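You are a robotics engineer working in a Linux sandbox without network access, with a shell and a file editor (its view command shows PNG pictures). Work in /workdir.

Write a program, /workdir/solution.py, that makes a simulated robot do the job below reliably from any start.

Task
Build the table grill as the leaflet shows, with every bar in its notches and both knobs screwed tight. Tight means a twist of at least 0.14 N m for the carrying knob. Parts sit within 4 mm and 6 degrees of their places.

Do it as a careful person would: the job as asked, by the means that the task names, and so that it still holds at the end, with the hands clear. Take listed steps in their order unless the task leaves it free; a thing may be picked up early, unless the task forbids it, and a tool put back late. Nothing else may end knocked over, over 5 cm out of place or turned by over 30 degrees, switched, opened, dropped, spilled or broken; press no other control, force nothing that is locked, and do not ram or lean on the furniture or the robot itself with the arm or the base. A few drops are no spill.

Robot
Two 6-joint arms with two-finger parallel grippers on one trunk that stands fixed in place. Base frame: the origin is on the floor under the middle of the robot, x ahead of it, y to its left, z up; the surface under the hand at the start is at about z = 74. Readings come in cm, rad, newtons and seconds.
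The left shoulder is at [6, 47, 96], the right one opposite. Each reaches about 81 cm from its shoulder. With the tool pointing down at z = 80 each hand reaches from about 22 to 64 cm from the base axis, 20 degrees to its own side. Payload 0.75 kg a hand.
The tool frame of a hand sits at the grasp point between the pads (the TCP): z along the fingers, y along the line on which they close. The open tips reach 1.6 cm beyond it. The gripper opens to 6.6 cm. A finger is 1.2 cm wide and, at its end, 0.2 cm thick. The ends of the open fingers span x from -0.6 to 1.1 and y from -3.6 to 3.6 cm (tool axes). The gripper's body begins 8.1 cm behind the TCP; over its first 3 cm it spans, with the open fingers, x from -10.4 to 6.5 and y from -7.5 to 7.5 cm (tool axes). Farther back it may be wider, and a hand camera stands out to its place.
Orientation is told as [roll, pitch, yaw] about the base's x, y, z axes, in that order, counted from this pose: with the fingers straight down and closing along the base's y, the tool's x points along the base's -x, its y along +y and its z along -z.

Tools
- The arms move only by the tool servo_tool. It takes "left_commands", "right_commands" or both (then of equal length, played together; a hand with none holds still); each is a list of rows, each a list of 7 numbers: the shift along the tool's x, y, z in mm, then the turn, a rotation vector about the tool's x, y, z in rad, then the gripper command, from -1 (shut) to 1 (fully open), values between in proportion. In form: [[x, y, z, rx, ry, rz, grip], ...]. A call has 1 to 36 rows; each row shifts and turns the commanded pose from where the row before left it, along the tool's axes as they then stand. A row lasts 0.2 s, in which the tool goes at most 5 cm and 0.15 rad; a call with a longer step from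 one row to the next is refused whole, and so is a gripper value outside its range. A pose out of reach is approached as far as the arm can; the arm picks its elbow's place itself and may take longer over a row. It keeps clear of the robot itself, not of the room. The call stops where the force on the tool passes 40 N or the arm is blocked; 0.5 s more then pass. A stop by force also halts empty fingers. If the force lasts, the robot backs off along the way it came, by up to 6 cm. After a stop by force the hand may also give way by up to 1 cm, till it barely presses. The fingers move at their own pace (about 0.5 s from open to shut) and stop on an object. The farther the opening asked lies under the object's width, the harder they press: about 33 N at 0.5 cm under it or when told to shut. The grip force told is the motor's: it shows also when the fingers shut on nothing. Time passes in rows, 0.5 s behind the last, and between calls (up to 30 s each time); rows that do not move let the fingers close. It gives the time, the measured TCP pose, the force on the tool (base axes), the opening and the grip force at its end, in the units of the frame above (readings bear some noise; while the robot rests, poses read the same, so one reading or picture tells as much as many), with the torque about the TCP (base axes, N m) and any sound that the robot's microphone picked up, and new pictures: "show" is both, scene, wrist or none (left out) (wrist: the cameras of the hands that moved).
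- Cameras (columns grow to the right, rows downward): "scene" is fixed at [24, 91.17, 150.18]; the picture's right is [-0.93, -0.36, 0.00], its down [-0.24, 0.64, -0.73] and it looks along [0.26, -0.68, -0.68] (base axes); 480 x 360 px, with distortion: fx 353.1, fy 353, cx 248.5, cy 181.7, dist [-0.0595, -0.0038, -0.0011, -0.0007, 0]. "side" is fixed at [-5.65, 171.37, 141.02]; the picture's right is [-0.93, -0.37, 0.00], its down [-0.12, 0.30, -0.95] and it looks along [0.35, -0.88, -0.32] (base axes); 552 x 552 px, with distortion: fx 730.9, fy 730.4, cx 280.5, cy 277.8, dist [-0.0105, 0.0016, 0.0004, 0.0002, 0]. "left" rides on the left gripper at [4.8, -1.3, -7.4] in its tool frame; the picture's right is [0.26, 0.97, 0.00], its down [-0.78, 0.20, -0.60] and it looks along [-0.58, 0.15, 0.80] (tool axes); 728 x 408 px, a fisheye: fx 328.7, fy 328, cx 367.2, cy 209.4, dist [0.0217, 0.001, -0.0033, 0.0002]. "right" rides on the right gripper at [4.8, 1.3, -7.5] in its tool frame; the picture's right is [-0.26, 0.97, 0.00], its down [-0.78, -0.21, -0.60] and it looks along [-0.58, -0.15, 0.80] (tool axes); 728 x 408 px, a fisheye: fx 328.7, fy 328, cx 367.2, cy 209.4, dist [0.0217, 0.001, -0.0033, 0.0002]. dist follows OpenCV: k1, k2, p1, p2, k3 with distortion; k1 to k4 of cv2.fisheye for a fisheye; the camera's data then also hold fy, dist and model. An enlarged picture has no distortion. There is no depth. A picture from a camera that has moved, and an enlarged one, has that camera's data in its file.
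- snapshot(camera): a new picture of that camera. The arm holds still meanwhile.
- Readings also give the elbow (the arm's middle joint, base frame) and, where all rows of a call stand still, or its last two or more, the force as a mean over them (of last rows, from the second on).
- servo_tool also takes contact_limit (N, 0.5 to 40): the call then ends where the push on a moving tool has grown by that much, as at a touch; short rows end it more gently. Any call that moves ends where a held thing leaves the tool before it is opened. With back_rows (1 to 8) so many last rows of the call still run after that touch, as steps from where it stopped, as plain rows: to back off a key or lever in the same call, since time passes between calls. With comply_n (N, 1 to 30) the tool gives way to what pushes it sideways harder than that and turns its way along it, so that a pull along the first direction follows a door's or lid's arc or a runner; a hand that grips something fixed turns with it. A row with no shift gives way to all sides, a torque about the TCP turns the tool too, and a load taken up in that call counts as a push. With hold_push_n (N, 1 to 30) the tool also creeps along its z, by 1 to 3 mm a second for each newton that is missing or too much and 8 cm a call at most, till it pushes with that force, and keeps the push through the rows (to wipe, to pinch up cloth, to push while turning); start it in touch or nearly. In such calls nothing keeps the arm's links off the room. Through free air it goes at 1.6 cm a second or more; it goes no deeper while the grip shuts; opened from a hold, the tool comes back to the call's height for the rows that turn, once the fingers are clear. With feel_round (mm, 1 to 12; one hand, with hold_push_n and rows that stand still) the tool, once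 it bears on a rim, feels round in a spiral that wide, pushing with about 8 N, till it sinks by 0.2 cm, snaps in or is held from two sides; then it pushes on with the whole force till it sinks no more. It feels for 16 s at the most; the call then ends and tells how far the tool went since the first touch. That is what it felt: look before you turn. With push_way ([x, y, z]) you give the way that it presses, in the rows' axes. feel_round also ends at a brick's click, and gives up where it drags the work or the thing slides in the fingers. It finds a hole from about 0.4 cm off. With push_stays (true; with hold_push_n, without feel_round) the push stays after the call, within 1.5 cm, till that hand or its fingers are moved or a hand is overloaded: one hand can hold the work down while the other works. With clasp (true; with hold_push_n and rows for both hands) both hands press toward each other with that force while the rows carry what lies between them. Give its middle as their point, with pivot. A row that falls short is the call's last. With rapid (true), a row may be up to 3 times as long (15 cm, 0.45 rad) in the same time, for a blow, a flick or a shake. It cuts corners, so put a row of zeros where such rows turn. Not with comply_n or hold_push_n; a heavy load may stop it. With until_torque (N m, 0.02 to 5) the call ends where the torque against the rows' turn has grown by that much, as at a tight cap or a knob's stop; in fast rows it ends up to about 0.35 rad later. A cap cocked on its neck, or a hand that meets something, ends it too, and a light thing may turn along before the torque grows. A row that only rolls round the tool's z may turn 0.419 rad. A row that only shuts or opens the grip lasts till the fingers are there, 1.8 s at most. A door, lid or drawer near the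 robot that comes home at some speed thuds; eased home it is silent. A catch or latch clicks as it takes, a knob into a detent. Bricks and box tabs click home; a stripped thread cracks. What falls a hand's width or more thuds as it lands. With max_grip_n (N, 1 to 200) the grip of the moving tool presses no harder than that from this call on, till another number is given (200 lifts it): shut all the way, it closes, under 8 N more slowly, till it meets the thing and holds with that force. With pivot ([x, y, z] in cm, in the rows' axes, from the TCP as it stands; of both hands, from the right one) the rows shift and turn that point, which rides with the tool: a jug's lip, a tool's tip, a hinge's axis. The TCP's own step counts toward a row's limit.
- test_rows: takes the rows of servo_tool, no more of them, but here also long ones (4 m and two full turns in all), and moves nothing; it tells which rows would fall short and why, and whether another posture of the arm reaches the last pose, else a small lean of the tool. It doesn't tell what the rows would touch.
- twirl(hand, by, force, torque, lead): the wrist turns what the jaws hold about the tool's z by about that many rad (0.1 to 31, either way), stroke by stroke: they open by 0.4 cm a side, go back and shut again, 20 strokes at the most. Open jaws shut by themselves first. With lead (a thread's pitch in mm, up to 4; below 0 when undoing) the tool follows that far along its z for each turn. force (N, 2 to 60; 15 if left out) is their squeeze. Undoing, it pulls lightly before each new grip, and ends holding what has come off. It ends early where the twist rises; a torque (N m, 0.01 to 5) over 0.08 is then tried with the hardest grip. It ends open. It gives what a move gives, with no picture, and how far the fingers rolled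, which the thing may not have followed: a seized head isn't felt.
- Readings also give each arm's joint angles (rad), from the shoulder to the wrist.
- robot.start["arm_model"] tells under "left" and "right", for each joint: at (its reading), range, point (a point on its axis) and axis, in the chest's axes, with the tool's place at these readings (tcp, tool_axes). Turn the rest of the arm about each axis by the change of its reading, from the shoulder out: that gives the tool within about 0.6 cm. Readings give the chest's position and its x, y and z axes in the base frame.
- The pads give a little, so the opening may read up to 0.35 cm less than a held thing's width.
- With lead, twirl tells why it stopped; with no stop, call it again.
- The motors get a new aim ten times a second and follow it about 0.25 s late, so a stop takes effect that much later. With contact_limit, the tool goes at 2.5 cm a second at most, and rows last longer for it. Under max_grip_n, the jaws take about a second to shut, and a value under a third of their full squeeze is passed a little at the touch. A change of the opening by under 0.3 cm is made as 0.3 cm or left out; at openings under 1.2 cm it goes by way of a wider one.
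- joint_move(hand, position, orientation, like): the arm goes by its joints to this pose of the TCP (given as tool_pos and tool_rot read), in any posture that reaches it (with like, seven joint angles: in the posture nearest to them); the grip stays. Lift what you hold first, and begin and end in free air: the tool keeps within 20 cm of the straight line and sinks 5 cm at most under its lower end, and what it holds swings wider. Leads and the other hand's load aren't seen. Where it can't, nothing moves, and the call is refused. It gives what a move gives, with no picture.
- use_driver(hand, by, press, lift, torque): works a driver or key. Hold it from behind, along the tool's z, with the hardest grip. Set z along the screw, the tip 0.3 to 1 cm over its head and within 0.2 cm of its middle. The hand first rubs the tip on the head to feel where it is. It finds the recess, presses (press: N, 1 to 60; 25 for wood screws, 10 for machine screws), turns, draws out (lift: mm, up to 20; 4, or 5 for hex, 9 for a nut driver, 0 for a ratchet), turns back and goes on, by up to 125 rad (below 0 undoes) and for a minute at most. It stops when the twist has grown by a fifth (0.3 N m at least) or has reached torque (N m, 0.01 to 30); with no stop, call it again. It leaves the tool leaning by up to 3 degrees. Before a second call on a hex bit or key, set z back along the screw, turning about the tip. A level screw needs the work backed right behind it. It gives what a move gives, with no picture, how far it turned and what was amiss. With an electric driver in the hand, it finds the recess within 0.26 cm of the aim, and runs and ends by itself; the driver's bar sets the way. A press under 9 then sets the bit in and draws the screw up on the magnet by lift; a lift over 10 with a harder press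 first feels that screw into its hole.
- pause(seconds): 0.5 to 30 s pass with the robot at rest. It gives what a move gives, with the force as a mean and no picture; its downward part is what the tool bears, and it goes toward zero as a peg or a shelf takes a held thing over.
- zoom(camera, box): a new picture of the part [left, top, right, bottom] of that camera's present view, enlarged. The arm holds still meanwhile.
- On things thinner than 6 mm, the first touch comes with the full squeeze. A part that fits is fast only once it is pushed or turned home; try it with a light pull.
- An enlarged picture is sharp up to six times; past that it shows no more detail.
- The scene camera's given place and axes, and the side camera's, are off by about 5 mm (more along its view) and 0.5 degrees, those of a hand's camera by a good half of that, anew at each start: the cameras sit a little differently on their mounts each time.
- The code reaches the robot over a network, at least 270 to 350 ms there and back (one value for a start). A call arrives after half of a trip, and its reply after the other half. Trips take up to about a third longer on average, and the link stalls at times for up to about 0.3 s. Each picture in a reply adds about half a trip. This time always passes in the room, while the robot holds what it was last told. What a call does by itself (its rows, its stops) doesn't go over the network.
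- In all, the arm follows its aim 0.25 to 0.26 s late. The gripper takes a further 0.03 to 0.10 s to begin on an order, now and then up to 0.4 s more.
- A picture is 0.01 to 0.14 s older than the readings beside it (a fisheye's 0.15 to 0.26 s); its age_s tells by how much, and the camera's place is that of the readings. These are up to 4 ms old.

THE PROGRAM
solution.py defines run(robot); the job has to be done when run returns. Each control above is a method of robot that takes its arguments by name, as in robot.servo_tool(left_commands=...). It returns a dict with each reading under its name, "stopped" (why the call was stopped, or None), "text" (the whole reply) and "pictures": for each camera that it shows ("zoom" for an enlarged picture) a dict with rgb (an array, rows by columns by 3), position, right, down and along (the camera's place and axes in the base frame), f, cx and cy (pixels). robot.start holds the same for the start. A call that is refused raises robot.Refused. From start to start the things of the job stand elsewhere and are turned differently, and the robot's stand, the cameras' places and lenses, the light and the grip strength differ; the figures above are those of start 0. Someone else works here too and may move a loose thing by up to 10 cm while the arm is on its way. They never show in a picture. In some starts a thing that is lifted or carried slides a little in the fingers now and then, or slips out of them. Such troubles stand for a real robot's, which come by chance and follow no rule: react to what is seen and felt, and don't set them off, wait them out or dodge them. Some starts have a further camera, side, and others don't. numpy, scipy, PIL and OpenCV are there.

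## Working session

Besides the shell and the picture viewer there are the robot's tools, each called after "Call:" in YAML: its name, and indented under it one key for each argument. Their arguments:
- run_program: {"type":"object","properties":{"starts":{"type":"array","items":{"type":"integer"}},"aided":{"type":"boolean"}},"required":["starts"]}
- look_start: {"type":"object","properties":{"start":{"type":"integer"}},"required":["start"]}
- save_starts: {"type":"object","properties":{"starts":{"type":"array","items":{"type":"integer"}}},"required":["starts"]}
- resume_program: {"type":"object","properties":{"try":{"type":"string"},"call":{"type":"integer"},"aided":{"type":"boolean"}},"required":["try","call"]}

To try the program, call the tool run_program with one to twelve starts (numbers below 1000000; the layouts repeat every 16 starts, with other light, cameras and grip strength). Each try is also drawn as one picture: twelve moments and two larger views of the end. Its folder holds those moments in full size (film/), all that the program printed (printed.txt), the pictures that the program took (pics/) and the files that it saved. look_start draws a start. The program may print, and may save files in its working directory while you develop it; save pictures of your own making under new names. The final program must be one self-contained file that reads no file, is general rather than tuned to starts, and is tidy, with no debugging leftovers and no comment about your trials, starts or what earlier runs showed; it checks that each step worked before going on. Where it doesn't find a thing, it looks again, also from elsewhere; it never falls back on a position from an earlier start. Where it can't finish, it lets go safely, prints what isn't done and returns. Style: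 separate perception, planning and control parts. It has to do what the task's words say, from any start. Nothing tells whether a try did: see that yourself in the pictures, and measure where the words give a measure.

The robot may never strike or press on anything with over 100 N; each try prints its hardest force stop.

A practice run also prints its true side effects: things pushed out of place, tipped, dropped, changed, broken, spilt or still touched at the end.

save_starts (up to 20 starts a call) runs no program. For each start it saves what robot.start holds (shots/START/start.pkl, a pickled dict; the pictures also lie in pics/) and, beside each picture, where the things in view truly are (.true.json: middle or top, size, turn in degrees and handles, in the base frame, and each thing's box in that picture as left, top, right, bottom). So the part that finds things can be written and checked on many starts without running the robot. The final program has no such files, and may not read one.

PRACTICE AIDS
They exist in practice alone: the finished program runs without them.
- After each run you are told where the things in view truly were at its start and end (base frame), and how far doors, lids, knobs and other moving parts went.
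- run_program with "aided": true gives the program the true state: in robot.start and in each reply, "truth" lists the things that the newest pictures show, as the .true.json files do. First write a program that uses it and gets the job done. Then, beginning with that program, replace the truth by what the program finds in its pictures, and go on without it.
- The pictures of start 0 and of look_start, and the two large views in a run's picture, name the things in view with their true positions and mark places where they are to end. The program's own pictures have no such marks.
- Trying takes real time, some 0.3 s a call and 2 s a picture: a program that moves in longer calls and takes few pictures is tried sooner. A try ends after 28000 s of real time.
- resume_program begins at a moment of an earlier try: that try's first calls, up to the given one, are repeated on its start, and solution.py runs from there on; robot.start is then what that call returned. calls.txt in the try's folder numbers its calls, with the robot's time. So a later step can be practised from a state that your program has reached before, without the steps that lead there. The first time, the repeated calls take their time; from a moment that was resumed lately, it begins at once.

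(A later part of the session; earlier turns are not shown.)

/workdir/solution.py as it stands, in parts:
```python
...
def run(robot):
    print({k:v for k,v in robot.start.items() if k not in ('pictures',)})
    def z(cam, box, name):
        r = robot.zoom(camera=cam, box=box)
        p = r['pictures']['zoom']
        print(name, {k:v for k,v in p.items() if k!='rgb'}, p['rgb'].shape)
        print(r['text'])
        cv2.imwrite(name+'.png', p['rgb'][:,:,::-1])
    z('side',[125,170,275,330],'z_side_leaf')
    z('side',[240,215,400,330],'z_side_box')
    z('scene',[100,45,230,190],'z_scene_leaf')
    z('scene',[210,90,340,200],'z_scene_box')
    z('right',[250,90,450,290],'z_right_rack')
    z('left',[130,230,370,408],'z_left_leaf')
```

View /workdir/runs/002_start0/z_side_leaf.png

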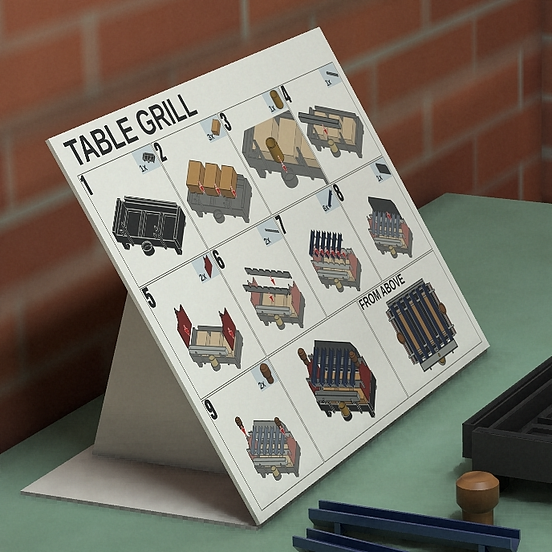

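View /workdir/runs/002_start0/z_side_box.png

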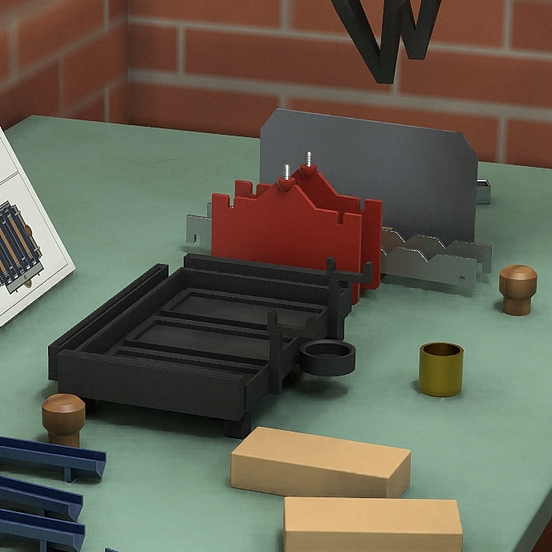

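View /workdir/runs/002_start0/z_right_rack.png

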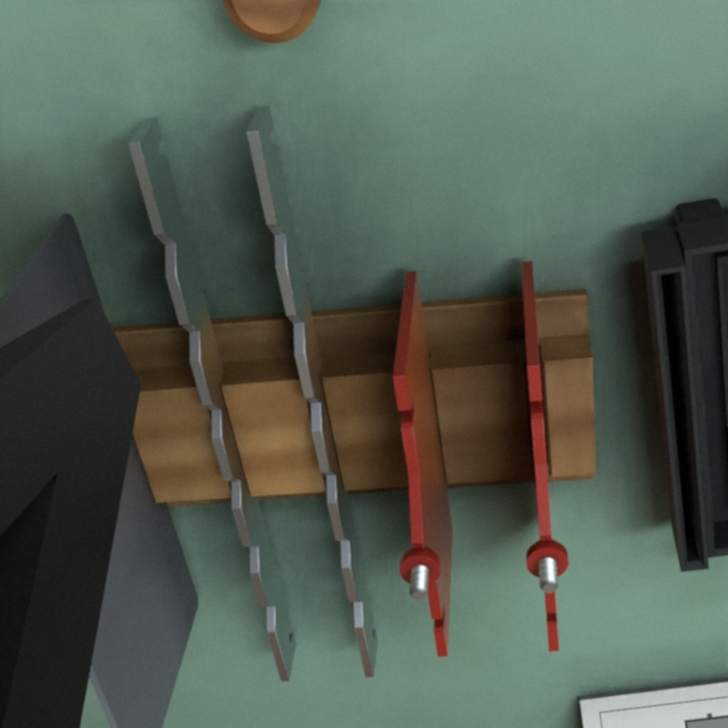

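View /workdir/runs/002_start0/z_left_leaf.png

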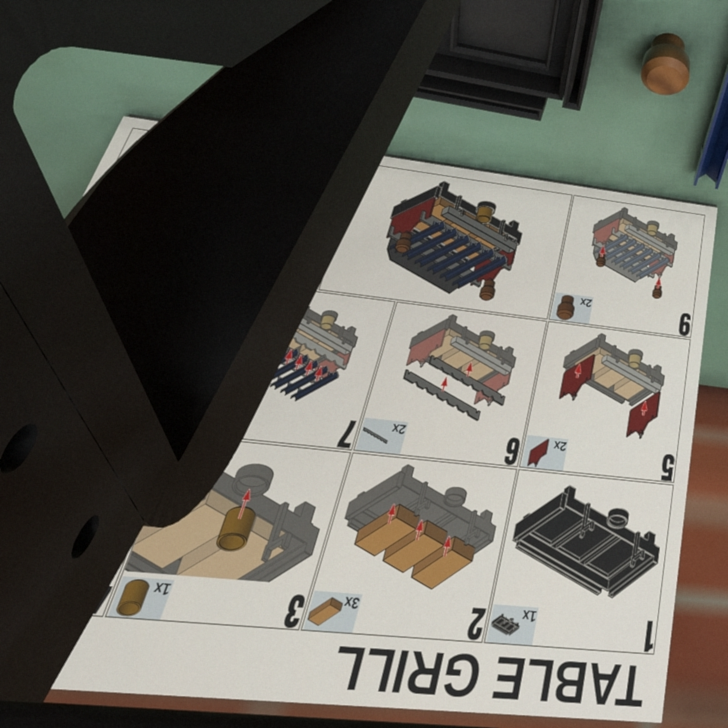

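View /workdir/runs/002_start0/film.png

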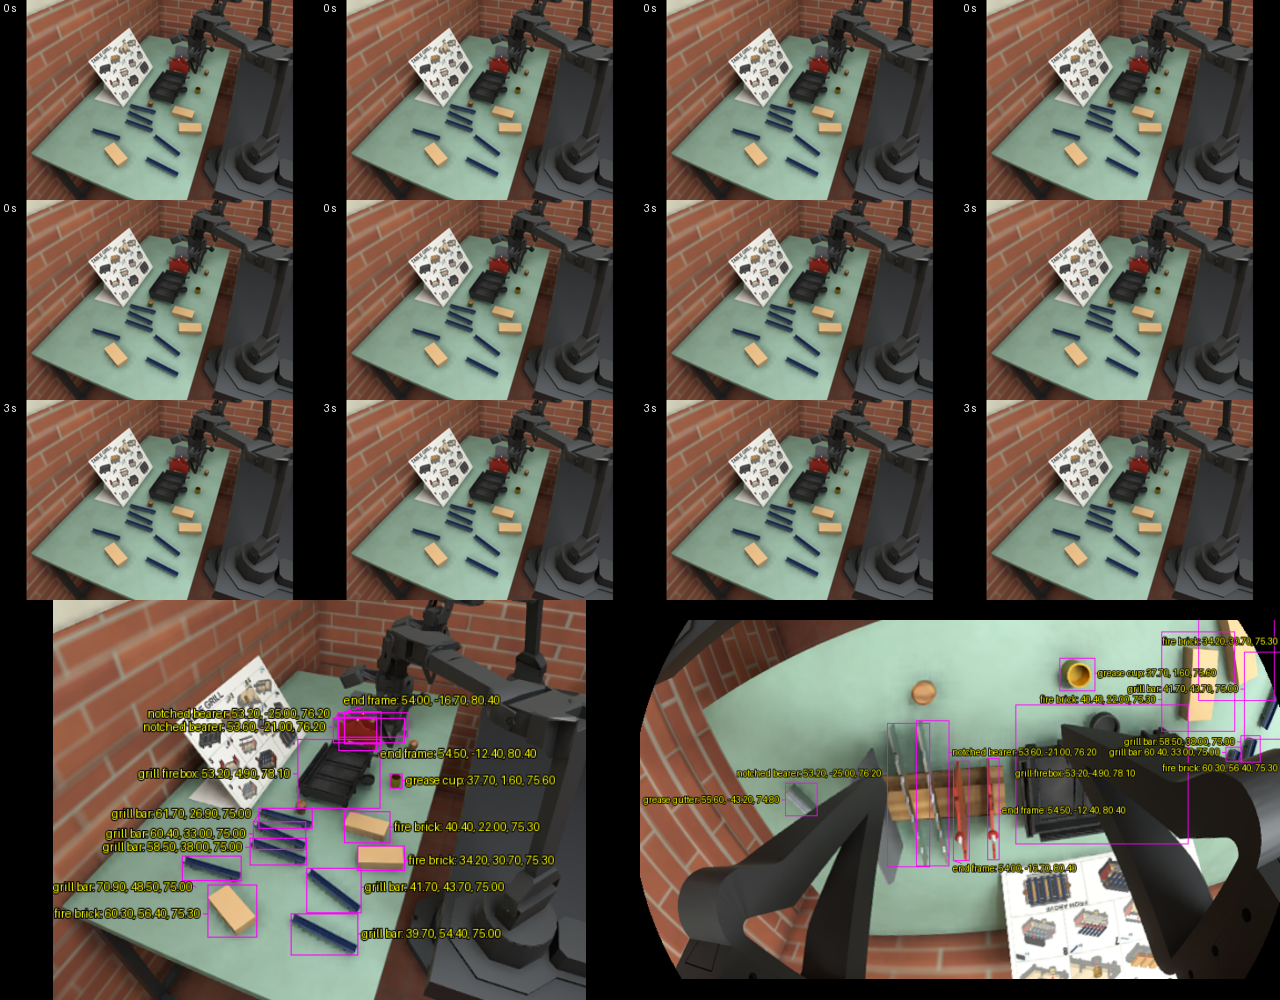

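```bash
cd /workdir; cat > mont.py <<'EOF'
import pickle, numpy as np, cv2, json, sys
ims=[]
for s in range(16):
    st=pickle.load(open(f'shots/{s}/start.pkl','rb'))
    print(s, list(st['pictures'].keys()), st['left_tool_pos'], st['right_tool_pos'], st['chest position'], st['pictures']['scene']['position'], st['pictures']['scene']['rgb'].shape, st['pictures']['left']['rgb'].shape, st['pictures']['left']['f'])
    im=st['pictures']['scene']['rgb'][:,:,::-1].copy()
    im=cv2.resize(im,(480,360))
    cv2.putText(im,str(s),(5,25),0,0.9,(0,255,255),2)
    ims.append(im)
for k in range(2):
    cv2.imwrite(f'm{k}.png',np.vstack([np.hstack(ims[k*8+i*4:k*8+i*4+4]) for i in range(2)]))
for s in range(16):
    th={}
    import glob
    for f in glob.glob(f'shots/{s}/pics/*.true.json'):
        for t in json.load(open(f))['things']:
            th[(t['name'],tuple(t['centre']))]=t
    print('---',s)
    for k,t in sorted(th.items()):
        print('  ',t['name'],t['centre'],t['size'],t['yaw'],t['tilt'],t['foot_top_z'])
EOF
python3 mont.py
```

```text
0 ['scene', 'right', 'left', 'side'] [36.7, 20.12, 104.03] [33.89, -10.17, 104.73] [0.01, -0.01, 95.99] [ 24.    91.17 150.18] (360, 480, 3) (408, 728, 3) 328.7
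1 ['scene', 'right', 'left', 'side'] [32.73, 13.53, 99.73] [31.77, -15.67, 104.64] [0.0, 0.01, 96.01] [ 77.49 -68.94 153.96] (360, 480, 3) (408, 728, 3) 328.7
2 ['scene', 'right', 'left', 'side'] [33.71, 10.95, 104.06] [37.76, -18.05, 100.94] [0.01, 0.01, 95.99] [ 79.36 126.18 209.53] (360, 480, 3) (408, 728, 3) 328.7
3 ['scene', 'right', 'left', 'side'] [34.53, 7.96, 103.05] [36.17, -21.01, 101.72] [0.01, 0.0, 95.99] [-45.62  92.18 222.4 ] (360, 480, 3) (408, 728, 3) 328.7
4 ['scene', 'right', 'left', 'side'] [34.39, 8.66, 101.68] [26.39, -12.01, 107.01] [-0.01, 0.01, 96.02] [ 21.91 -79.73 151.64] (360, 480, 3) (408, 728, 3) 328.7
5 ['scene', 'right', 'left', 'side'] [31.13, 16.97, 106.99] [32.88, -13.16, 100.43] [0.01, -0.0, 96.01] [  9.16  80.74 148.3 ] (360, 480, 3) (408, 728, 3) 328.7
6 ['scene', 'right', 'left', 'side'] [31.36, 16.56, 107.74] [33.09, -12.64, 103.6] [0.01, 0.01, 96.01] [ 14.91  83.31 147.98] (360, 480, 3) (408, 728, 3) 328.7
7 ['scene', 'right', 'left', 'side'] [33.49, 25.11, 104.92] [34.6, -7.63, 103.19] [0.02, 0.01, 96.0] [ 75.61  73.72 163.74] (360, 480, 3) (408, 728, 3) 328.7
8 ['scene', 'right', 'left', 'side'] [27.64, 8.82, 105.5] [41.17, -27.21, 104.61] [0.01, 0.02, 96.02] [ 68.97  62.91 158.74] (360, 480, 3) (408, 728, 3) 328.7
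9 ['scene', 'right', 'left', 'side'] [32.73, 13.53, 103.47] [31.06, -17.03, 106.21] [-0.0, 0.0, 95.99] [ 15.6  -52.42 177.64] (360, 480, 3) (408, 728, 3) 328.7
10 ['scene', 'right', 'left', 'side'] [39.74, 12.93, 97.23] [30.41, -18.15, 109.67] [-0.0, 0.0, 95.99] [ 55.13 -75.03 168.83] (360, 480, 3) (408, 728, 3) 328.7
11 ['scene', 'right', 'left', 'side'] [34.99, 5.75, 102.49] [40.68, -22.69, 101.62] [-0.01, 0.01, 96.01] [ 83.77  59.26 158.78] (360, 480, 3) (408, 728, 3) 328.7
12 ['scene', 'right', 'left', 'side'] [36.97, 19.54, 101.03] [31.98, -15.22, 103.21] [-0.01, 0.01, 95.98] [ 35.97  87.36 145.42] (360, 480, 3) (408, 728, 3) 328.7
13 ['scene', 'right', 'left', 'side'] [32.3, 14.54, 105.63] [30.04, -18.78, 110.05] [0.0, -0.02, 96.01] [ -0.43  70.22 197.24] (360, 480, 3) (408, 728, 3) 328.7
14 ['scene', 'right', 'left', 'side'] [34.69, 23.32, 105.9] [34.4, -8.3, 102.2] [-0.0, 0.0, 95.99] [ 21.75  85.88 152.7 ] (360, 480, 3) (408, 728, 3) 328.7
15 ['scene', 'right', 'left', 'side'] [33.23, 12.41, 104.92] [32.27, -14.63, 100.42] [-0.01, -0.01, 95.99] [ 80.35 -56.39 172.43] (360, 480, 3) (408, 728, 3) 328.7
--- 0
   end frame [54.0, -16.7, 80.4] [13.0, 1.4, 10.8] -6.0 0 [75.0, 85.8]
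   end frame [54.5, -12.4, 80.4] [13.0, 1.4, 10.8] -6.0 0 [75.0, 85.8]
   fire brick [34.2, 30.7, 75.3] [5.2, 11.0, 2.6] -71.0 0 [74.0, 76.6]
   fire brick [40.4, 22.0, 75.3] [5.2, 11.0, 2.6] -91.0 0 [74.0, 76.6]
   fire brick [60.3, 56.4, 75.3] [5.2, 11.0, 2.6] 64.0 0 [74.0, 76.6]
   grease cup [37.7, 1.6, 75.6] [3.2, 3.2, 3.2] 165.0 0 [74.0, 77.2]
   grease gutter [55.6, -43.2, 74.8] [20.0, 2.2, 1.7] -158.0 0 [74.0, 75.7]
   grill bar [39.7, 54.4, 75.0] [1.8, 15.0, 1.9] 82.0 0 [74.0, 75.9]
   grill bar [41.7, 43.7, 75.0] [1.8, 15.0, 1.9] 69.0 0 [74.0, 75.9]
   grill bar [58.5, 38.0, 75.0] [1.8, 15.0, 1.9] -93.0 0 [74.0, 75.9]
   grill bar [60.4, 33.0, 75.0] [1.8, 15.0, 1.9] -99.0 0 [74.0, 75.9]
   grill bar [61.7, 26.9, 75.0] [1.8, 15.0, 1.9] -90.0 0 [74.0, 75.9]
   grill bar [70.9, 48.5, 75.0] [1.8, 15.0, 1.9] 93.0 0 [74.0, 75.9]
   grill firebox [53.2, 4.9, 78.1] [25.2, 19.8, 8.2] -91.0 0 [74.0, 82.2]
   notched bearer [53.2, -25.0, 76.2] [26.2, 0.4, 2.4] -6.0 0 [75.0, 77.4]
   notched bearer [53.6, -21.0, 76.2] [26.2, 0.4, 2.4] -6.0 0 [75.0, 77.4]
--- 1
   end frame [41.0, -23.2, 80.4] [13.0, 1.4, 10.8] 2.0 0 [75.0, 85.8]
   end frame [41.2, -27.5, 80.4] [13.0, 1.4, 10.8] 2.0 0 [75.0, 85.8]
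   fire brick [26.4, 32.4, 75.3] [5.2, 11.0, 2.6] 172.0 0 [74.0, 76.6]
   fire brick [26.5, -0.9, 75.3] [5.2, 11.0, 2.6] -57.0 0 [74.0, 76.6]
   fire brick [28.2, 20.4, 75.3] [5.2, 11.0, 2.6] -88.0 0 [74.0, 76.6]
   grease cup [22.1, -26.9, 75.6] [3.2, 3.2, 3.2] 152.0 0 [74.0, 77.2]
   grease gutter [49.7, -45.9, 74.8] [20.0, 2.2, 1.7] -176.0 0 [74.0, 75.7]
   grill bar [41.1, 13.4, 75.0] [1.8, 15.0, 1.9] -84.0 0 [74.0, 75.9]
   grill bar [41.9, 26.8, 75.0] [1.8, 15.0, 1.9] 91.0 0 [74.0, 75.9]
   grill bar [44.1, 31.3, 75.0] [1.8, 15.0, 1.9] -93.0 0 [74.0, 75.9]
   grill bar [45.5, 22.9, 75.0] [1.8, 15.0, 1.9] -90.0 0 [74.0, 75.9]
   grill bar [47.0, 18.5, 75.0] [1.8, 15.0, 1.9] -98.0 0 [74.0, 75.9]
   grill bar [48.6, 41.3, 75.0] [1.8, 15.0, 1.9] -141.0 0 [74.0, 75.9]
   grill firebox [44.6, -5.7, 78.1] [25.2, 19.8, 8.2] -92.0 0 [74.0, 82.2]
   notched bearer [41.3, -31.8, 76.2] [26.2, 0.4, 2.4] 2.0 0 [75.0, 77.4]
   notched bearer [41.5, -35.8, 76.2] [26.2, 0.4, 2.4] 2.0 0 [75.0, 77.4]
--- 2
   end frame [46.0, -27.9, 80.4] [13.0, 1.4, 10.8] -1.0 0 [75.0, 85.8]
   end frame [46.0, -23.6, 80.4] [13.0, 1.4, 10.8] -1.0 0 [75.0, 85.8]
   fire brick [31.6, 11.8, 75.3] [5.2, 11.0, 2.6] -98.0 0 [74.0, 76.6]
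   fire brick [35.2, 30.8, 75.3] [5.2, 11.0, 2.6] -88.0 0 [74.0, 76.6]
   fire brick [35.4, 23.4, 75.3] [5.2, 11.0, 2.6] -92.0 0 [74.0, 76.6]
   grease cup [25.9, -1.9, 75.6] [3.2, 3.2, 3.2] -75.0 0 [74.0, 77.2]
   grease gutter [37.6, -52.0, 74.8] [20.0, 2.2, 1.7] -143.0 0 [74.0, 75.7]
   grill bar [43.7, 43.5, 75.0] [1.8, 15.0, 1.9] 56.0 0 [74.0, 75.9]
   grill bar [51.0, 30.1, 75.0] [1.8, 15.0, 1.9] -91.0 0 [74.0, 75.9]
   grill bar [52.8, 18.4, 75.0] [1.8, 15.0, 1.9] -81.0 0 [74.0, 75.9]
   grill bar [53.8, 23.8, 75.0] [1.8, 15.0, 1.9] -96.0 0 [74.0, 75.9]
   grill bar [54.7, 11.9, 75.0] [1.8, 15.0, 1.9] -103.0 0 [74.0, 75.9]
   grill bar [61.2, 41.8, 75.0] [1.8, 15.0, 1.9] -10.0 0 [74.0, 75.9]
   grill firebox [49.3, -6.4, 78.1] [25.2, 19.8, 8.2] -93.0 0 [74.0, 82.2]
   notched bearer [45.9, -36.2, 76.2] [26.2, 0.4, 2.4] -1.0 0 [75.0, 77.4]
   notched bearer [45.9, -32.2, 76.2] [26.2, 0.4, 2.4] -1.0 0 [75.0, 77.4]
--- 3
   end frame [40.0, -22.8, 80.4] [13.0, 1.4, 10.8] 0.0 0 [75.0, 85.8]
   end frame [40.0, -18.5, 80.4] [13.0, 1.4, 10.8] 0.0 0 [75.0, 85.8]
   fire brick [25.5, 33.0, 75.3] [5.2, 11.0, 2.6] 91.0 0 [74.0, 76.6]
   fire brick [26.9, 16.7, 75.3] [5.2, 11.0, 2.6] -99.0 0 [74.0, 76.6]
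   fire brick [28.8, 47.0, 75.3] [5.2, 11.0, 2.6] -161.0 0 [74.0, 76.6]
   grease cup [23.3, -12.7, 75.6] [3.2, 3.2, 3.2] 45.0 0 [74.0, 77.2]
   grease gutter [59.2, -45.5, 74.8] [20.0, 2.2, 1.7] 76.0 0 [74.0, 75.7]
   grill bar [45.3, 27.1, 75.0] [1.8, 15.0, 1.9] -89.0 0 [74.0, 75.9]
   grill bar [47.5, 18.3, 75.0] [1.8, 15.0, 1.9] 110.0 0 [74.0, 75.9]
   grill bar [48.1, 32.6, 75.0] [1.8, 15.0, 1.9] -80.0 0 [74.0, 75.9]
   grill bar [53.0, 37.9, 75.0] [1.8, 15.0, 1.9] -90.0 0 [74.0, 75.9]
   grill bar [55.6, -7.5, 75.0] [1.8, 15.0, 1.9] -175.0 0 [74.0, 75.9]
   grill bar [57.7, 45.5, 75.0] [1.8, 15.0, 1.9] 92.0 0 [74.0, 75.9]
   grill firebox [40.6, -1.7, 78.1] [25.2, 19.8, 8.2] -89.0 0 [74.0, 82.2]
   notched bearer [40.0, -31.1, 76.2] [26.2, 0.4, 2.4] 0.0 0 [75.0, 77.4]
   notched bearer [40.0, -27.1, 76.2] [26.2, 0.4, 2.4] 0.0 0 [75.0, 77.4]
--- 4
   end frame [46.6, -28.9, 80.4] [13.0, 1.4, 10.8] -1.0 0 [75.0, 85.8]
   end frame [46.7, -24.6, 80.4] [13.0, 1.4, 10.8] -1.0 0 [75.0, 85.8]
   fire brick [34.7, 10.4, 75.3] [5.2, 11.0, 2.6] -60.0 0 [74.0, 76.6]
   fire brick [39.9, 21.0, 75.3] [5.2, 11.0, 2.6] -101.0 0 [74.0, 76.6]
   fire brick [40.1, 34.2, 75.3] [5.2, 11.0, 2.6] 45.0 0 [74.0, 76.6]
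   grease cup [30.3, 23.3, 75.6] [3.2, 3.2, 3.2] 166.0 0 [74.0, 77.2]
   grease gutter [56.0, -48.9, 74.8] [20.0, 2.2, 1.7] -6.0 0 [74.0, 75.7]
   grill bar [54.0, 10.9, 75.0] [1.8, 15.0, 1.9] -85.0 0 [74.0, 75.9]
   grill bar [55.4, 24.7, 75.0] [1.8, 15.0, 1.9] -112.0 0 [74.0, 75.9]
   grill bar [57.1, 17.7, 75.0] [1.8, 15.0, 1.9] -93.0 0 [74.0, 75.9]
   grill bar [58.8, 33.2, 75.0] [1.8, 15.0, 1.9] -89.0 0 [74.0, 75.9]
   grill bar [61.1, 45.5, 75.0] [1.8, 15.0, 1.9] -119.0 0 [74.0, 75.9]
   grill bar [64.0, 37.0, 75.0] [1.8, 15.0, 1.9] -89.0 0 [74.0, 75.9]
   grill firebox [54.5, -5.3, 78.1] [25.2, 19.8, 8.2] -87.0 0 [74.0, 82.2]
   notched bearer [46.4, -37.2, 76.2] [26.2, 0.4, 2.4] -1.0 0 [75.0, 77.4]
   notched bearer [46.5, -33.2, 76.2] [26.2, 0.4, 2.4] -1.0 0 [75.0, 77.4]
--- 5
   end frame [52.1, -22.2, 80.4] [13.0, 1.4, 10.8] -10.0 0 [75.0, 85.8]
   end frame [52.8, -17.9, 80.4] [13.0, 1.4, 10.8] -10.0 0 [75.0, 85.8]
   fire brick [34.6, 18.0, 75.3] [5.2, 11.0, 2.6] -90.0 0 [74.0, 76.6]
   fire brick [40.4, 26.9, 75.3] [5.2, 11.0, 2.6] -91.0 0 [74.0, 76.6]
   fire brick [43.3, 49.4, 75.3] [5.2, 11.0, 2.6] 179.0 0 [74.0, 76.6]
   grease cup [32.5, 4.0, 75.6] [3.2, 3.2, 3.2] -36.0 0 [74.0, 77.2]
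   grease gutter [69.9, -46.3, 74.8] [20.0, 2.2, 1.7] -7.0 0 [74.0, 75.7]
   grill bar [37.3, 33.5, 75.0] [1.8, 15.0, 1.9] 97.0 0 [74.0, 75.9]
   grill bar [50.6, 38.5, 75.0] [1.8, 15.0, 1.9] -91.0 0 [74.0, 75.9]
   grill bar [57.8, 23.2, 75.0] [1.8, 15.0, 1.9] -90.0 0 [74.0, 75.9]
   grill bar [58.1, 17.2, 75.0] [1.8, 15.0, 1.9] -94.0 0 [74.0, 75.9]
   grill bar [64.7, 33.7, 75.0] [1.8, 15.0, 1.9] -95.0 0 [74.0, 75.9]
   grill bar [64.7, 44.7, 75.0] [1.8, 15.0, 1.9] 94.0 0 [74.0, 75.9]
   grill firebox [54.3, -0.5, 78.1] [25.2, 19.8, 8.2] -88.0 0 [74.0, 82.2]
   notched bearer [50.6, -30.3, 76.2] [26.2, 0.4, 2.4] -10.0 0 [75.0, 77.4]
   notched bearer [51.3, -26.4, 76.2] [26.2, 0.4, 2.4] -10.0 0 [75.0, 77.4]
--- 6
   end frame [55.0, -18.5, 80.4] [13.0, 1.4, 10.8] 6.0 0 [75.0, 85.8]
   end frame [55.5, -22.7, 80.4] [13.0, 1.4, 10.8] 6.0 0 [75.0, 85.8]
   fire brick [34.2, 10.0, 75.3] [5.2, 11.0, 2.6] -154.0 0 [74.0, 76.6]
   fire brick [36.4, 31.5, 75.3] [5.2, 11.0, 2.6] 27.0 0 [74.0, 76.6]
   fire brick [36.6, 47.1, 75.3] [5.2, 11.0, 2.6] -82.0 0 [74.0, 76.6]
   grease cup [37.4, -24.4, 75.6] [3.2, 3.2, 3.2] -29.0 0 [74.0, 77.2]
   grease gutter [46.4, -43.9, 74.8] [20.0, 2.2, 1.7] 159.0 0 [74.0, 75.7]
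   grill bar [53.3, 54.5, 75.0] [1.8, 15.0, 1.9] -56.0 0 [74.0, 75.9]
   grill bar [54.3, 27.3, 75.0] [1.8, 15.0, 1.9] 94.0 0 [74.0, 75.9]
   grill bar [55.3, 18.1, 75.0] [1.8, 15.0, 1.9] -110.0 0 [74.0, 75.9]
   grill bar [55.5, 32.6, 75.0] [1.8, 15.0, 1.9] -90.0 0 [74.0, 75.9]
   grill bar [58.0, 36.6, 75.0] [1.8, 15.0, 1.9] -86.0 0 [74.0, 75.9]
   grill bar [62.9, 42.7, 75.0] [1.8, 15.0, 1.9] 83.0 0 [74.0, 75.9]
   grill firebox [53.8, -0.5, 78.1] [25.2, 19.8, 8.2] -91.0 0 [74.0, 82.2]
   notched bearer [56.0, -27.0, 76.2] [26.2, 0.4, 2.4] 6.0 0 [75.0, 77.4]
   notched bearer [56.4, -31.0, 76.2] [26.2, 0.4, 2.4] 6.0 0 [75.0, 77.4]
--- 7
   end frame [30.9, -16.1, 80.4] [13.0, 1.4, 10.8] 8.0 0 [75.0, 85.8]
   end frame [31.5, -20.4, 80.4] [13.0, 1.4, 10.8] 8.0 0 [75.0, 85.8]
   fire brick [28.8, 22.3, 75.3] [5.2, 11.0, 2.6] -91.0 0 [74.0, 76.6]
   fire brick [29.3, 31.3, 75.3] [5.2, 11.0, 2.6] -112.0 0 [74.0, 76.6]
   fire brick [30.5, 43.5, 75.3] [5.2, 11.0, 2.6] -81.0 0 [74.0, 76.6]
   grease cup [21.3, 15.6, 75.6] [3.2, 3.2, 3.2] 11.0 0 [74.0, 77.2]
   grease gutter [35.3, -42.8, 74.8] [20.0, 2.2, 1.7] 28.0 0 [74.0, 75.7]
   grill bar [44.0, 22.8, 75.0] [1.8, 15.0, 1.9] -77.0 0 [74.0, 75.9]
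   grill bar [45.3, 29.9, 75.0] [1.8, 15.0, 1.9] -85.0 0 [74.0, 75.9]
   grill bar [45.6, 38.6, 75.0] [1.8, 15.0, 1.9] -85.0 0 [74.0, 75.9]
   grill bar [48.4, 46.3, 75.0] [1.8, 15.0, 1.9] -64.0 0 [74.0, 75.9]
   grill bar [61.9, 28.0, 75.0] [1.8, 15.0, 1.9] 52.0 0 [74.0, 75.9]
   grill bar [63.1, 53.9, 75.0] [1.8, 15.0, 1.9] -41.0 0 [74.0, 75.9]
   grill firebox [39.8, 4.4, 78.1] [25.2, 19.8, 8.2] -94.0 0 [74.0, 82.2]
   notched bearer [32.1, -24.6, 76.2] [26.2, 0.4, 2.4] 8.0 0 [75.0, 77.4]
   notched bearer [32.6, -28.6, 76.2] [26.2, 0.4, 2.4] 8.0 0 [75.0, 77.4]
--- 8
   end frame [39.2, -33.2, 80.4] [13.0, 1.4, 10.8] 26.0 0 [75.0, 85.8]
   end frame [41.1, -37.1, 80.4] [13.0, 1.4, 10.8] 26.0 0 [75.0, 85.8]
   fire brick [34.8, 18.6, 75.3] [5.2, 11.0, 2.6] -99.0 0 [74.0, 76.6]
   fire brick [34.9, 8.0, 75.3] [5.2, 11.0, 2.6] -80.0 0 [74.0, 76.6]
   fire brick [35.3, 32.0, 75.3] [5.2, 11.0, 2.6] 139.0 0 [74.0, 76.6]
   grease cup [34.4, -12.4, 75.6] [3.2, 3.2, 3.2] 132.0 0 [74.0, 77.2]
   grease gutter [50.5, -64.2, 74.8] [20.0, 2.2, 1.7] -163.0 0 [74.0, 75.7]
   grill bar [50.2, 12.3, 75.0] [1.8, 15.0, 1.9] -90.0 0 [74.0, 75.9]
   grill bar [50.9, 16.7, 75.0] [1.8, 15.0, 1.9] -89.0 0 [74.0, 75.9]
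   grill bar [51.8, 29.3, 75.0] [1.8, 15.0, 1.9] -85.0 0 [74.0, 75.9]
   grill bar [53.8, 5.1, 75.0] [1.8, 15.0, 1.9] -92.0 0 [74.0, 75.9]
   grill bar [54.8, 22.3, 75.0] [1.8, 15.0, 1.9] -84.0 0 [74.0, 75.9]
   grill bar [65.7, 37.2, 75.0] [1.8, 15.0, 1.9] -103.0 0 [74.0, 75.9]
   grill firebox [49.4, -11.1, 78.1] [25.2, 19.8, 8.2] -87.0 0 [74.0, 82.2]
   notched bearer [43.0, -40.9, 76.2] [26.2, 0.4, 2.4] 26.0 0 [75.0, 77.4]
   notched bearer [44.7, -44.5, 76.2] [26.2, 0.4, 2.4] 26.0 0 [75.0, 77.4]
--- 9
   end frame [52.7, -23.6, 80.4] [13.0, 1.4, 10.8] 4.0 0 [75.0, 85.8]
   end frame [52.9, -27.8, 80.4] [13.0, 1.4, 10.8] 4.0 0 [75.0, 85.8]
   fire brick [29.8, 15.0, 75.3] [5.2, 11.0, 2.6] 94.0 0 [74.0, 76.6]
   fire brick [33.3, 33.3, 75.3] [5.2, 11.0, 2.6] 93.0 0 [74.0, 76.6]
   fire brick [35.3, 24.7, 75.3] [5.2, 11.0, 2.6] -95.0 0 [74.0, 76.6]
   grease cup [31.6, -2.0, 75.6] [3.2, 3.2, 3.2] -97.0 0 [74.0, 77.2]
   grease gutter [58.3, -47.8, 74.8] [20.0, 2.2, 1.7] -167.0 0 [74.0, 75.7]
   grill bar [48.6, 47.8, 75.0] [1.8, 15.0, 1.9] -150.0 0 [74.0, 75.9]
   grill bar [50.5, 18.2, 75.0] [1.8, 15.0, 1.9] -90.0 0 [74.0, 75.9]
   grill bar [51.6, 29.1, 75.0] [1.8, 15.0, 1.9] -88.0 0 [74.0, 75.9]
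   grill bar [52.5, 13.7, 75.0] [1.8, 15.0, 1.9] -90.0 0 [74.0, 75.9]
   grill bar [53.1, 23.0, 75.0] [1.8, 15.0, 1.9] 79.0 0 [74.0, 75.9]
   grill bar [53.6, 34.1, 75.0] [1.8, 15.0, 1.9] -84.0 0 [74.0, 75.9]
   grill firebox [48.9, -3.5, 78.1] [25.2, 19.8, 8.2] -99.0 0 [74.0, 82.2]
   notched bearer [53.2, -32.1, 76.2] [26.2, 0.4, 2.4] 4.0 0 [75.0, 77.4]
   notched bearer [53.5, -36.1, 76.2] [26.2, 0.4, 2.4] 4.0 0 [75.0, 77.4]
--- 10
   end frame [39.3, -25.4, 80.4] [13.0, 1.4, 10.8] 2.0 0 [75.0, 85.8]
   end frame [39.5, -29.7, 80.4] [13.0, 1.4, 10.8] 2.0 0 [75.0, 85.8]
   fire brick [30.9, 19.9, 75.3] [5.2, 11.0, 2.6] -93.0 0 [74.0, 76.6]
   fire brick [33.5, 12.0, 75.3] [5.2, 11.0, 2.6] -90.0 0 [74.0, 76.6]
   fire brick [34.9, 27.8, 75.3] [5.2, 11.0, 2.6] -87.0 0 [74.0, 76.6]
   grease cup [30.1, -8.0, 75.6] [3.2, 3.2, 3.2] -102.0 0 [74.0, 77.2]
   grease gutter [43.6, -53.3, 74.8] [20.0, 2.2, 1.7] 38.0 0 [74.0, 75.7]
   grill bar [41.5, 43.4, 75.0] [1.8, 15.0, 1.9] -12.0 0 [74.0, 75.9]
   grill bar [50.5, 18.2, 75.0] [1.8, 15.0, 1.9] -90.0 0 [74.0, 75.9]
   grill bar [51.0, 24.1, 75.0] [1.8, 15.0, 1.9] 84.0 0 [74.0, 75.9]
   grill bar [51.3, 10.5, 75.0] [1.8, 15.0, 1.9] 88.0 0 [74.0, 75.9]
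   grill bar [52.6, 40.8, 75.0] [1.8, 15.0, 1.9] -116.0 0 [74.0, 75.9]
   grill bar [57.8, 30.8, 75.0] [1.8, 15.0, 1.9] -89.0 0 [74.0, 75.9]
   grill firebox [47.5, -2.8, 78.1] [25.2, 19.8, 8.2] -177.0 0 [74.0, 82.2]
   notched bearer [39.6, -34.0, 76.2] [26.2, 0.4, 2.4] 2.0 0 [75.0, 77.4]
   notched bearer [39.8, -38.0, 76.2] [26.2, 0.4, 2.4] 2.0 0 [75.0, 77.4]
--- 11
   end frame [51.8, -35.9, 80.4] [13.0, 1.4, 10.8] -15.0 0 [75.0, 85.8]
   end frame [52.9, -31.7, 80.4] [13.0, 1.4, 10.8] -15.0 0 [75.0, 85.8]
   fire brick [37.4, 22.8, 75.3] [5.2, 11.0, 2.6] -95.0 0 [74.0, 76.6]
   fire brick [38.5, 15.5, 75.3] [5.2, 11.0, 2.6] -90.0 0 [74.0, 76.6]
   fire brick [40.2, 7.2, 75.3] [5.2, 11.0, 2.6] -91.0 0 [74.0, 76.6]
   grease cup [32.8, -17.6, 75.6] [3.2, 3.2, 3.2] -64.0 0 [74.0, 77.2]
   grease gutter [57.4, -57.9, 74.8] [20.0, 2.2, 1.7] -1.0 0 [74.0, 75.7]
   grill bar [42.0, 35.5, 75.0] [1.8, 15.0, 1.9] 71.0 0 [74.0, 75.9]
   grill bar [55.9, 12.1, 75.0] [1.8, 15.0, 1.9] -90.0 0 [74.0, 75.9]
   grill bar [55.9, 29.1, 75.0] [1.8, 15.0, 1.9] -90.0 0 [74.0, 75.9]
   grill bar [61.2, 7.2, 75.0] [1.8, 15.0, 1.9] -83.0 0 [74.0, 75.9]
   grill bar [61.2, 19.9, 75.0] [1.8, 15.0, 1.9] -115.0 0 [74.0, 75.9]
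   grill bar [71.4, 33.8, 75.0] [1.8, 15.0, 1.9] -154.0 0 [74.0, 75.9]
   grill firebox [52.7, -10.5, 78.1] [25.2, 19.8, 8.2] -86.0 0 [74.0, 82.2]
   notched bearer [49.7, -43.9, 76.2] [26.2, 0.4, 2.4] -15.0 0 [75.0, 77.4]
   notched bearer [50.7, -40.1, 76.2] [26.2, 0.4, 2.4] -15.0 0 [75.0, 77.4]
--- 12
   end frame [50.0, -22.8, 80.4] [13.0, 1.4, 10.8] 0.0 0 [75.0, 85.8]
   end frame [50.0, -18.5, 80.4] [13.0, 1.4, 10.8] 0.0 0 [75.0, 85.8]
   fire brick [35.2, 27.3, 75.3] [5.2, 11.0, 2.6] -109.0 0 [74.0, 76.6]
   fire brick [38.7, 18.8, 75.3] [5.2, 11.0, 2.6] -91.0 0 [74.0, 76.6]
   fire brick [47.5, 49.0, 75.3] [5.2, 11.0, 2.6] 144.0 0 [74.0, 76.6]
   grease cup [31.7, 2.3, 75.6] [3.2, 3.2, 3.2] 92.0 0 [74.0, 77.2]
   grease gutter [46.9, -48.9, 74.8] [20.0, 2.2, 1.7] -39.0 0 [74.0, 75.7]
   grill bar [52.9, 27.4, 75.0] [1.8, 15.0, 1.9] -91.0 0 [74.0, 75.9]
   grill bar [53.6, 23.3, 75.0] [1.8, 15.0, 1.9] -86.0 0 [74.0, 75.9]
   grill bar [54.2, 32.2, 75.0] [1.8, 15.0, 1.9] -84.0 0 [74.0, 75.9]
   grill bar [54.5, 37.2, 75.0] [1.8, 15.0, 1.9] -96.0 0 [74.0, 75.9]
   grill bar [56.2, 17.7, 75.0] [1.8, 15.0, 1.9] -84.0 0 [74.0, 75.9]
   grill bar [70.2, 44.8, 75.0] [1.8, 15.0, 1.9] -54.0 0 [74.0, 75.9]
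   grill firebox [54.2, -1.3, 78.1] [25.2, 19.8, 8.2] -94.0 0 [74.0, 82.2]
   notched bearer [50.0, -31.1, 76.2] [26.2, 0.4, 2.4] 0.0 0 [75.0, 77.4]
   notched bearer [50.0, -27.1, 76.2] [26.2, 0.4, 2.4] 0.0 0 [75.0, 77.4]
--- 13
   end frame [51.9, -25.5, 80.4] [13.0, 1.4, 10.8] 25.0 0 [75.0, 85.8]
   end frame [53.8, -29.4, 80.4] [13.0, 1.4, 10.8] 25.0 0 [75.0, 85.8]
   fire brick [39.6, 13.8, 75.3] [5.2, 11.0, 2.6] -103.0 0 [74.0, 76.6]
   fire brick [39.6, 25.3, 75.3] [5.2, 11.0, 2.6] -65.0 0 [74.0, 76.6]
   fire brick [67.6, 43.0, 75.3] [5.2, 11.0, 2.6] -116.0 0 [74.0, 76.6]
   grease cup [35.0, 3.6, 75.6] [3.2, 3.2, 3.2] 42.0 0 [74.0, 77.2]
   grease gutter [59.3, -48.5, 74.8] [20.0, 2.2, 1.7] -178.0 0 [74.0, 75.7]
   grill bar [47.8, 37.2, 75.0] [1.8, 15.0, 1.9] 105.0 0 [74.0, 75.9]
   grill bar [55.5, 27.6, 75.0] [1.8, 15.0, 1.9] -90.0 0 [74.0, 75.9]
   grill bar [55.7, 18.1, 75.0] [1.8, 15.0, 1.9] -89.0 0 [74.0, 75.9]
   grill bar [57.5, 22.5, 75.0] [1.8, 15.0, 1.9] -84.0 0 [74.0, 75.9]
   grill bar [57.7, 11.4, 75.0] [1.8, 15.0, 1.9] -91.0 0 [74.0, 75.9]
   grill bar [67.0, 33.4, 75.0] [1.8, 15.0, 1.9] -106.0 0 [74.0, 75.9]
   grill firebox [54.2, -6.2, 78.1] [25.2, 19.8, 8.2] -85.0 0 [74.0, 82.2]
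   notched bearer [55.6, -33.3, 76.2] [26.2, 0.4, 2.4] 25.0 0 [75.0, 77.4]
   notched bearer [57.3, -36.9, 76.2] [26.2, 0.4, 2.4] 25.0 0 [75.0, 77.4]
--- 14
   end frame [47.7, -13.5, 80.4] [13.0, 1.4, 10.8] 4.0 0 [75.0, 85.8]
   end frame [48.0, -17.8, 80.4] [13.0, 1.4, 10.8] 4.0 0 [75.0, 85.8]
   fire brick [34.4, 22.2, 75.3] [5.2, 11.0, 2.6] -85.0 0 [74.0, 76.6]
   fire brick [38.1, 35.5, 75.3] [5.2, 11.0, 2.6] 5.0 0 [74.0, 76.6]
   fire brick [38.6, 53.9, 75.3] [5.2, 11.0, 2.6] 95.0 0 [74.0, 76.6]
   grease cup [32.8, -15.3, 75.6] [3.2, 3.2, 3.2] -159.0 0 [74.0, 77.2]
   grease gutter [63.2, -43.2, 74.8] [20.0, 2.2, 1.7] -74.0 0 [74.0, 75.7]
   grill bar [52.3, 21.8, 75.0] [1.8, 15.0, 1.9] -84.0 0 [74.0, 75.9]
   grill bar [54.3, 51.5, 75.0] [1.8, 15.0, 1.9] 136.0 0 [74.0, 75.9]
   grill bar [54.9, 27.9, 75.0] [1.8, 15.0, 1.9] -89.0 0 [74.0, 75.9]
   grill bar [56.0, 36.6, 75.0] [1.8, 15.0, 1.9] -90.0 0 [74.0, 75.9]
   grill bar [56.8, 32.4, 75.0] [1.8, 15.0, 1.9] -93.0 0 [74.0, 75.9]
   grill bar [58.3, 41.1, 75.0] [1.8, 15.0, 1.9] 92.0 0 [74.0, 75.9]
   grill firebox [55.5, 3.1, 78.1] [25.2, 19.8, 8.2] -90.0 0 [74.0, 82.2]
   notched bearer [48.3, -22.1, 76.2] [26.2, 0.4, 2.4] 4.0 0 [75.0, 77.4]
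   notched bearer [48.5, -26.1, 76.2] [26.2, 0.4, 2.4] 4.0 0 [75.0, 77.4]
--- 15
   end frame [43.0, -22.0, 80.4] [13.0, 1.4, 10.8] 11.0 0 [75.0, 85.8]
   end frame [43.9, -26.2, 80.4] [13.0, 1.4, 10.8] 11.0 0 [75.0, 85.8]
   fire brick [27.4, 45.5, 75.3] [5.2, 11.0, 2.6] 175.0 0 [74.0, 76.6]
   fire brick [29.0, 18.3, 75.3] [5.2, 11.0, 2.6] -79.0 0 [74.0, 76.6]
   fire brick [51.1, 54.4, 75.3] [5.2, 11.0, 2.6] 89.0 0 [74.0, 76.6]
   grease cup [27.9, 2.3, 75.6] [3.2, 3.2, 3.2] -61.0 0 [74.0, 77.2]
   grease gutter [58.9, -45.7, 74.8] [20.0, 2.2, 1.7] 170.0 0 [74.0, 75.7]
   grill bar [31.3, 30.7, 75.0] [1.8, 15.0, 1.9] -137.0 0 [74.0, 75.9]
   grill bar [46.3, 35.1, 75.0] [1.8, 15.0, 1.9] -81.0 0 [74.0, 75.9]
   grill bar [48.4, 22.6, 75.0] [1.8, 15.0, 1.9] -90.0 0 [74.0, 75.9]
   grill bar [51.4, 44.4, 75.0] [1.8, 15.0, 1.9] -62.0 0 [74.0, 75.9]
   grill bar [52.4, 27.2, 75.0] [1.8, 15.0, 1.9] -88.0 0 [74.0, 75.9]
   grill bar [59.5, 15.5, 75.0] [1.8, 15.0, 1.9] -89.0 0 [74.0, 75.9]
   grill firebox [44.6, 1.4, 78.1] [25.2, 19.8, 8.2] 2.0 0 [74.0, 82.2]
   notched bearer [44.7, -30.4, 76.2] [26.2, 0.4, 2.4] 11.0 0 [75.0, 77.4]
   notched bearer [45.5, -34.3, 76.2] [26.2, 0.4, 2.4] 11.0 0 [75.0, 77.4]
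```

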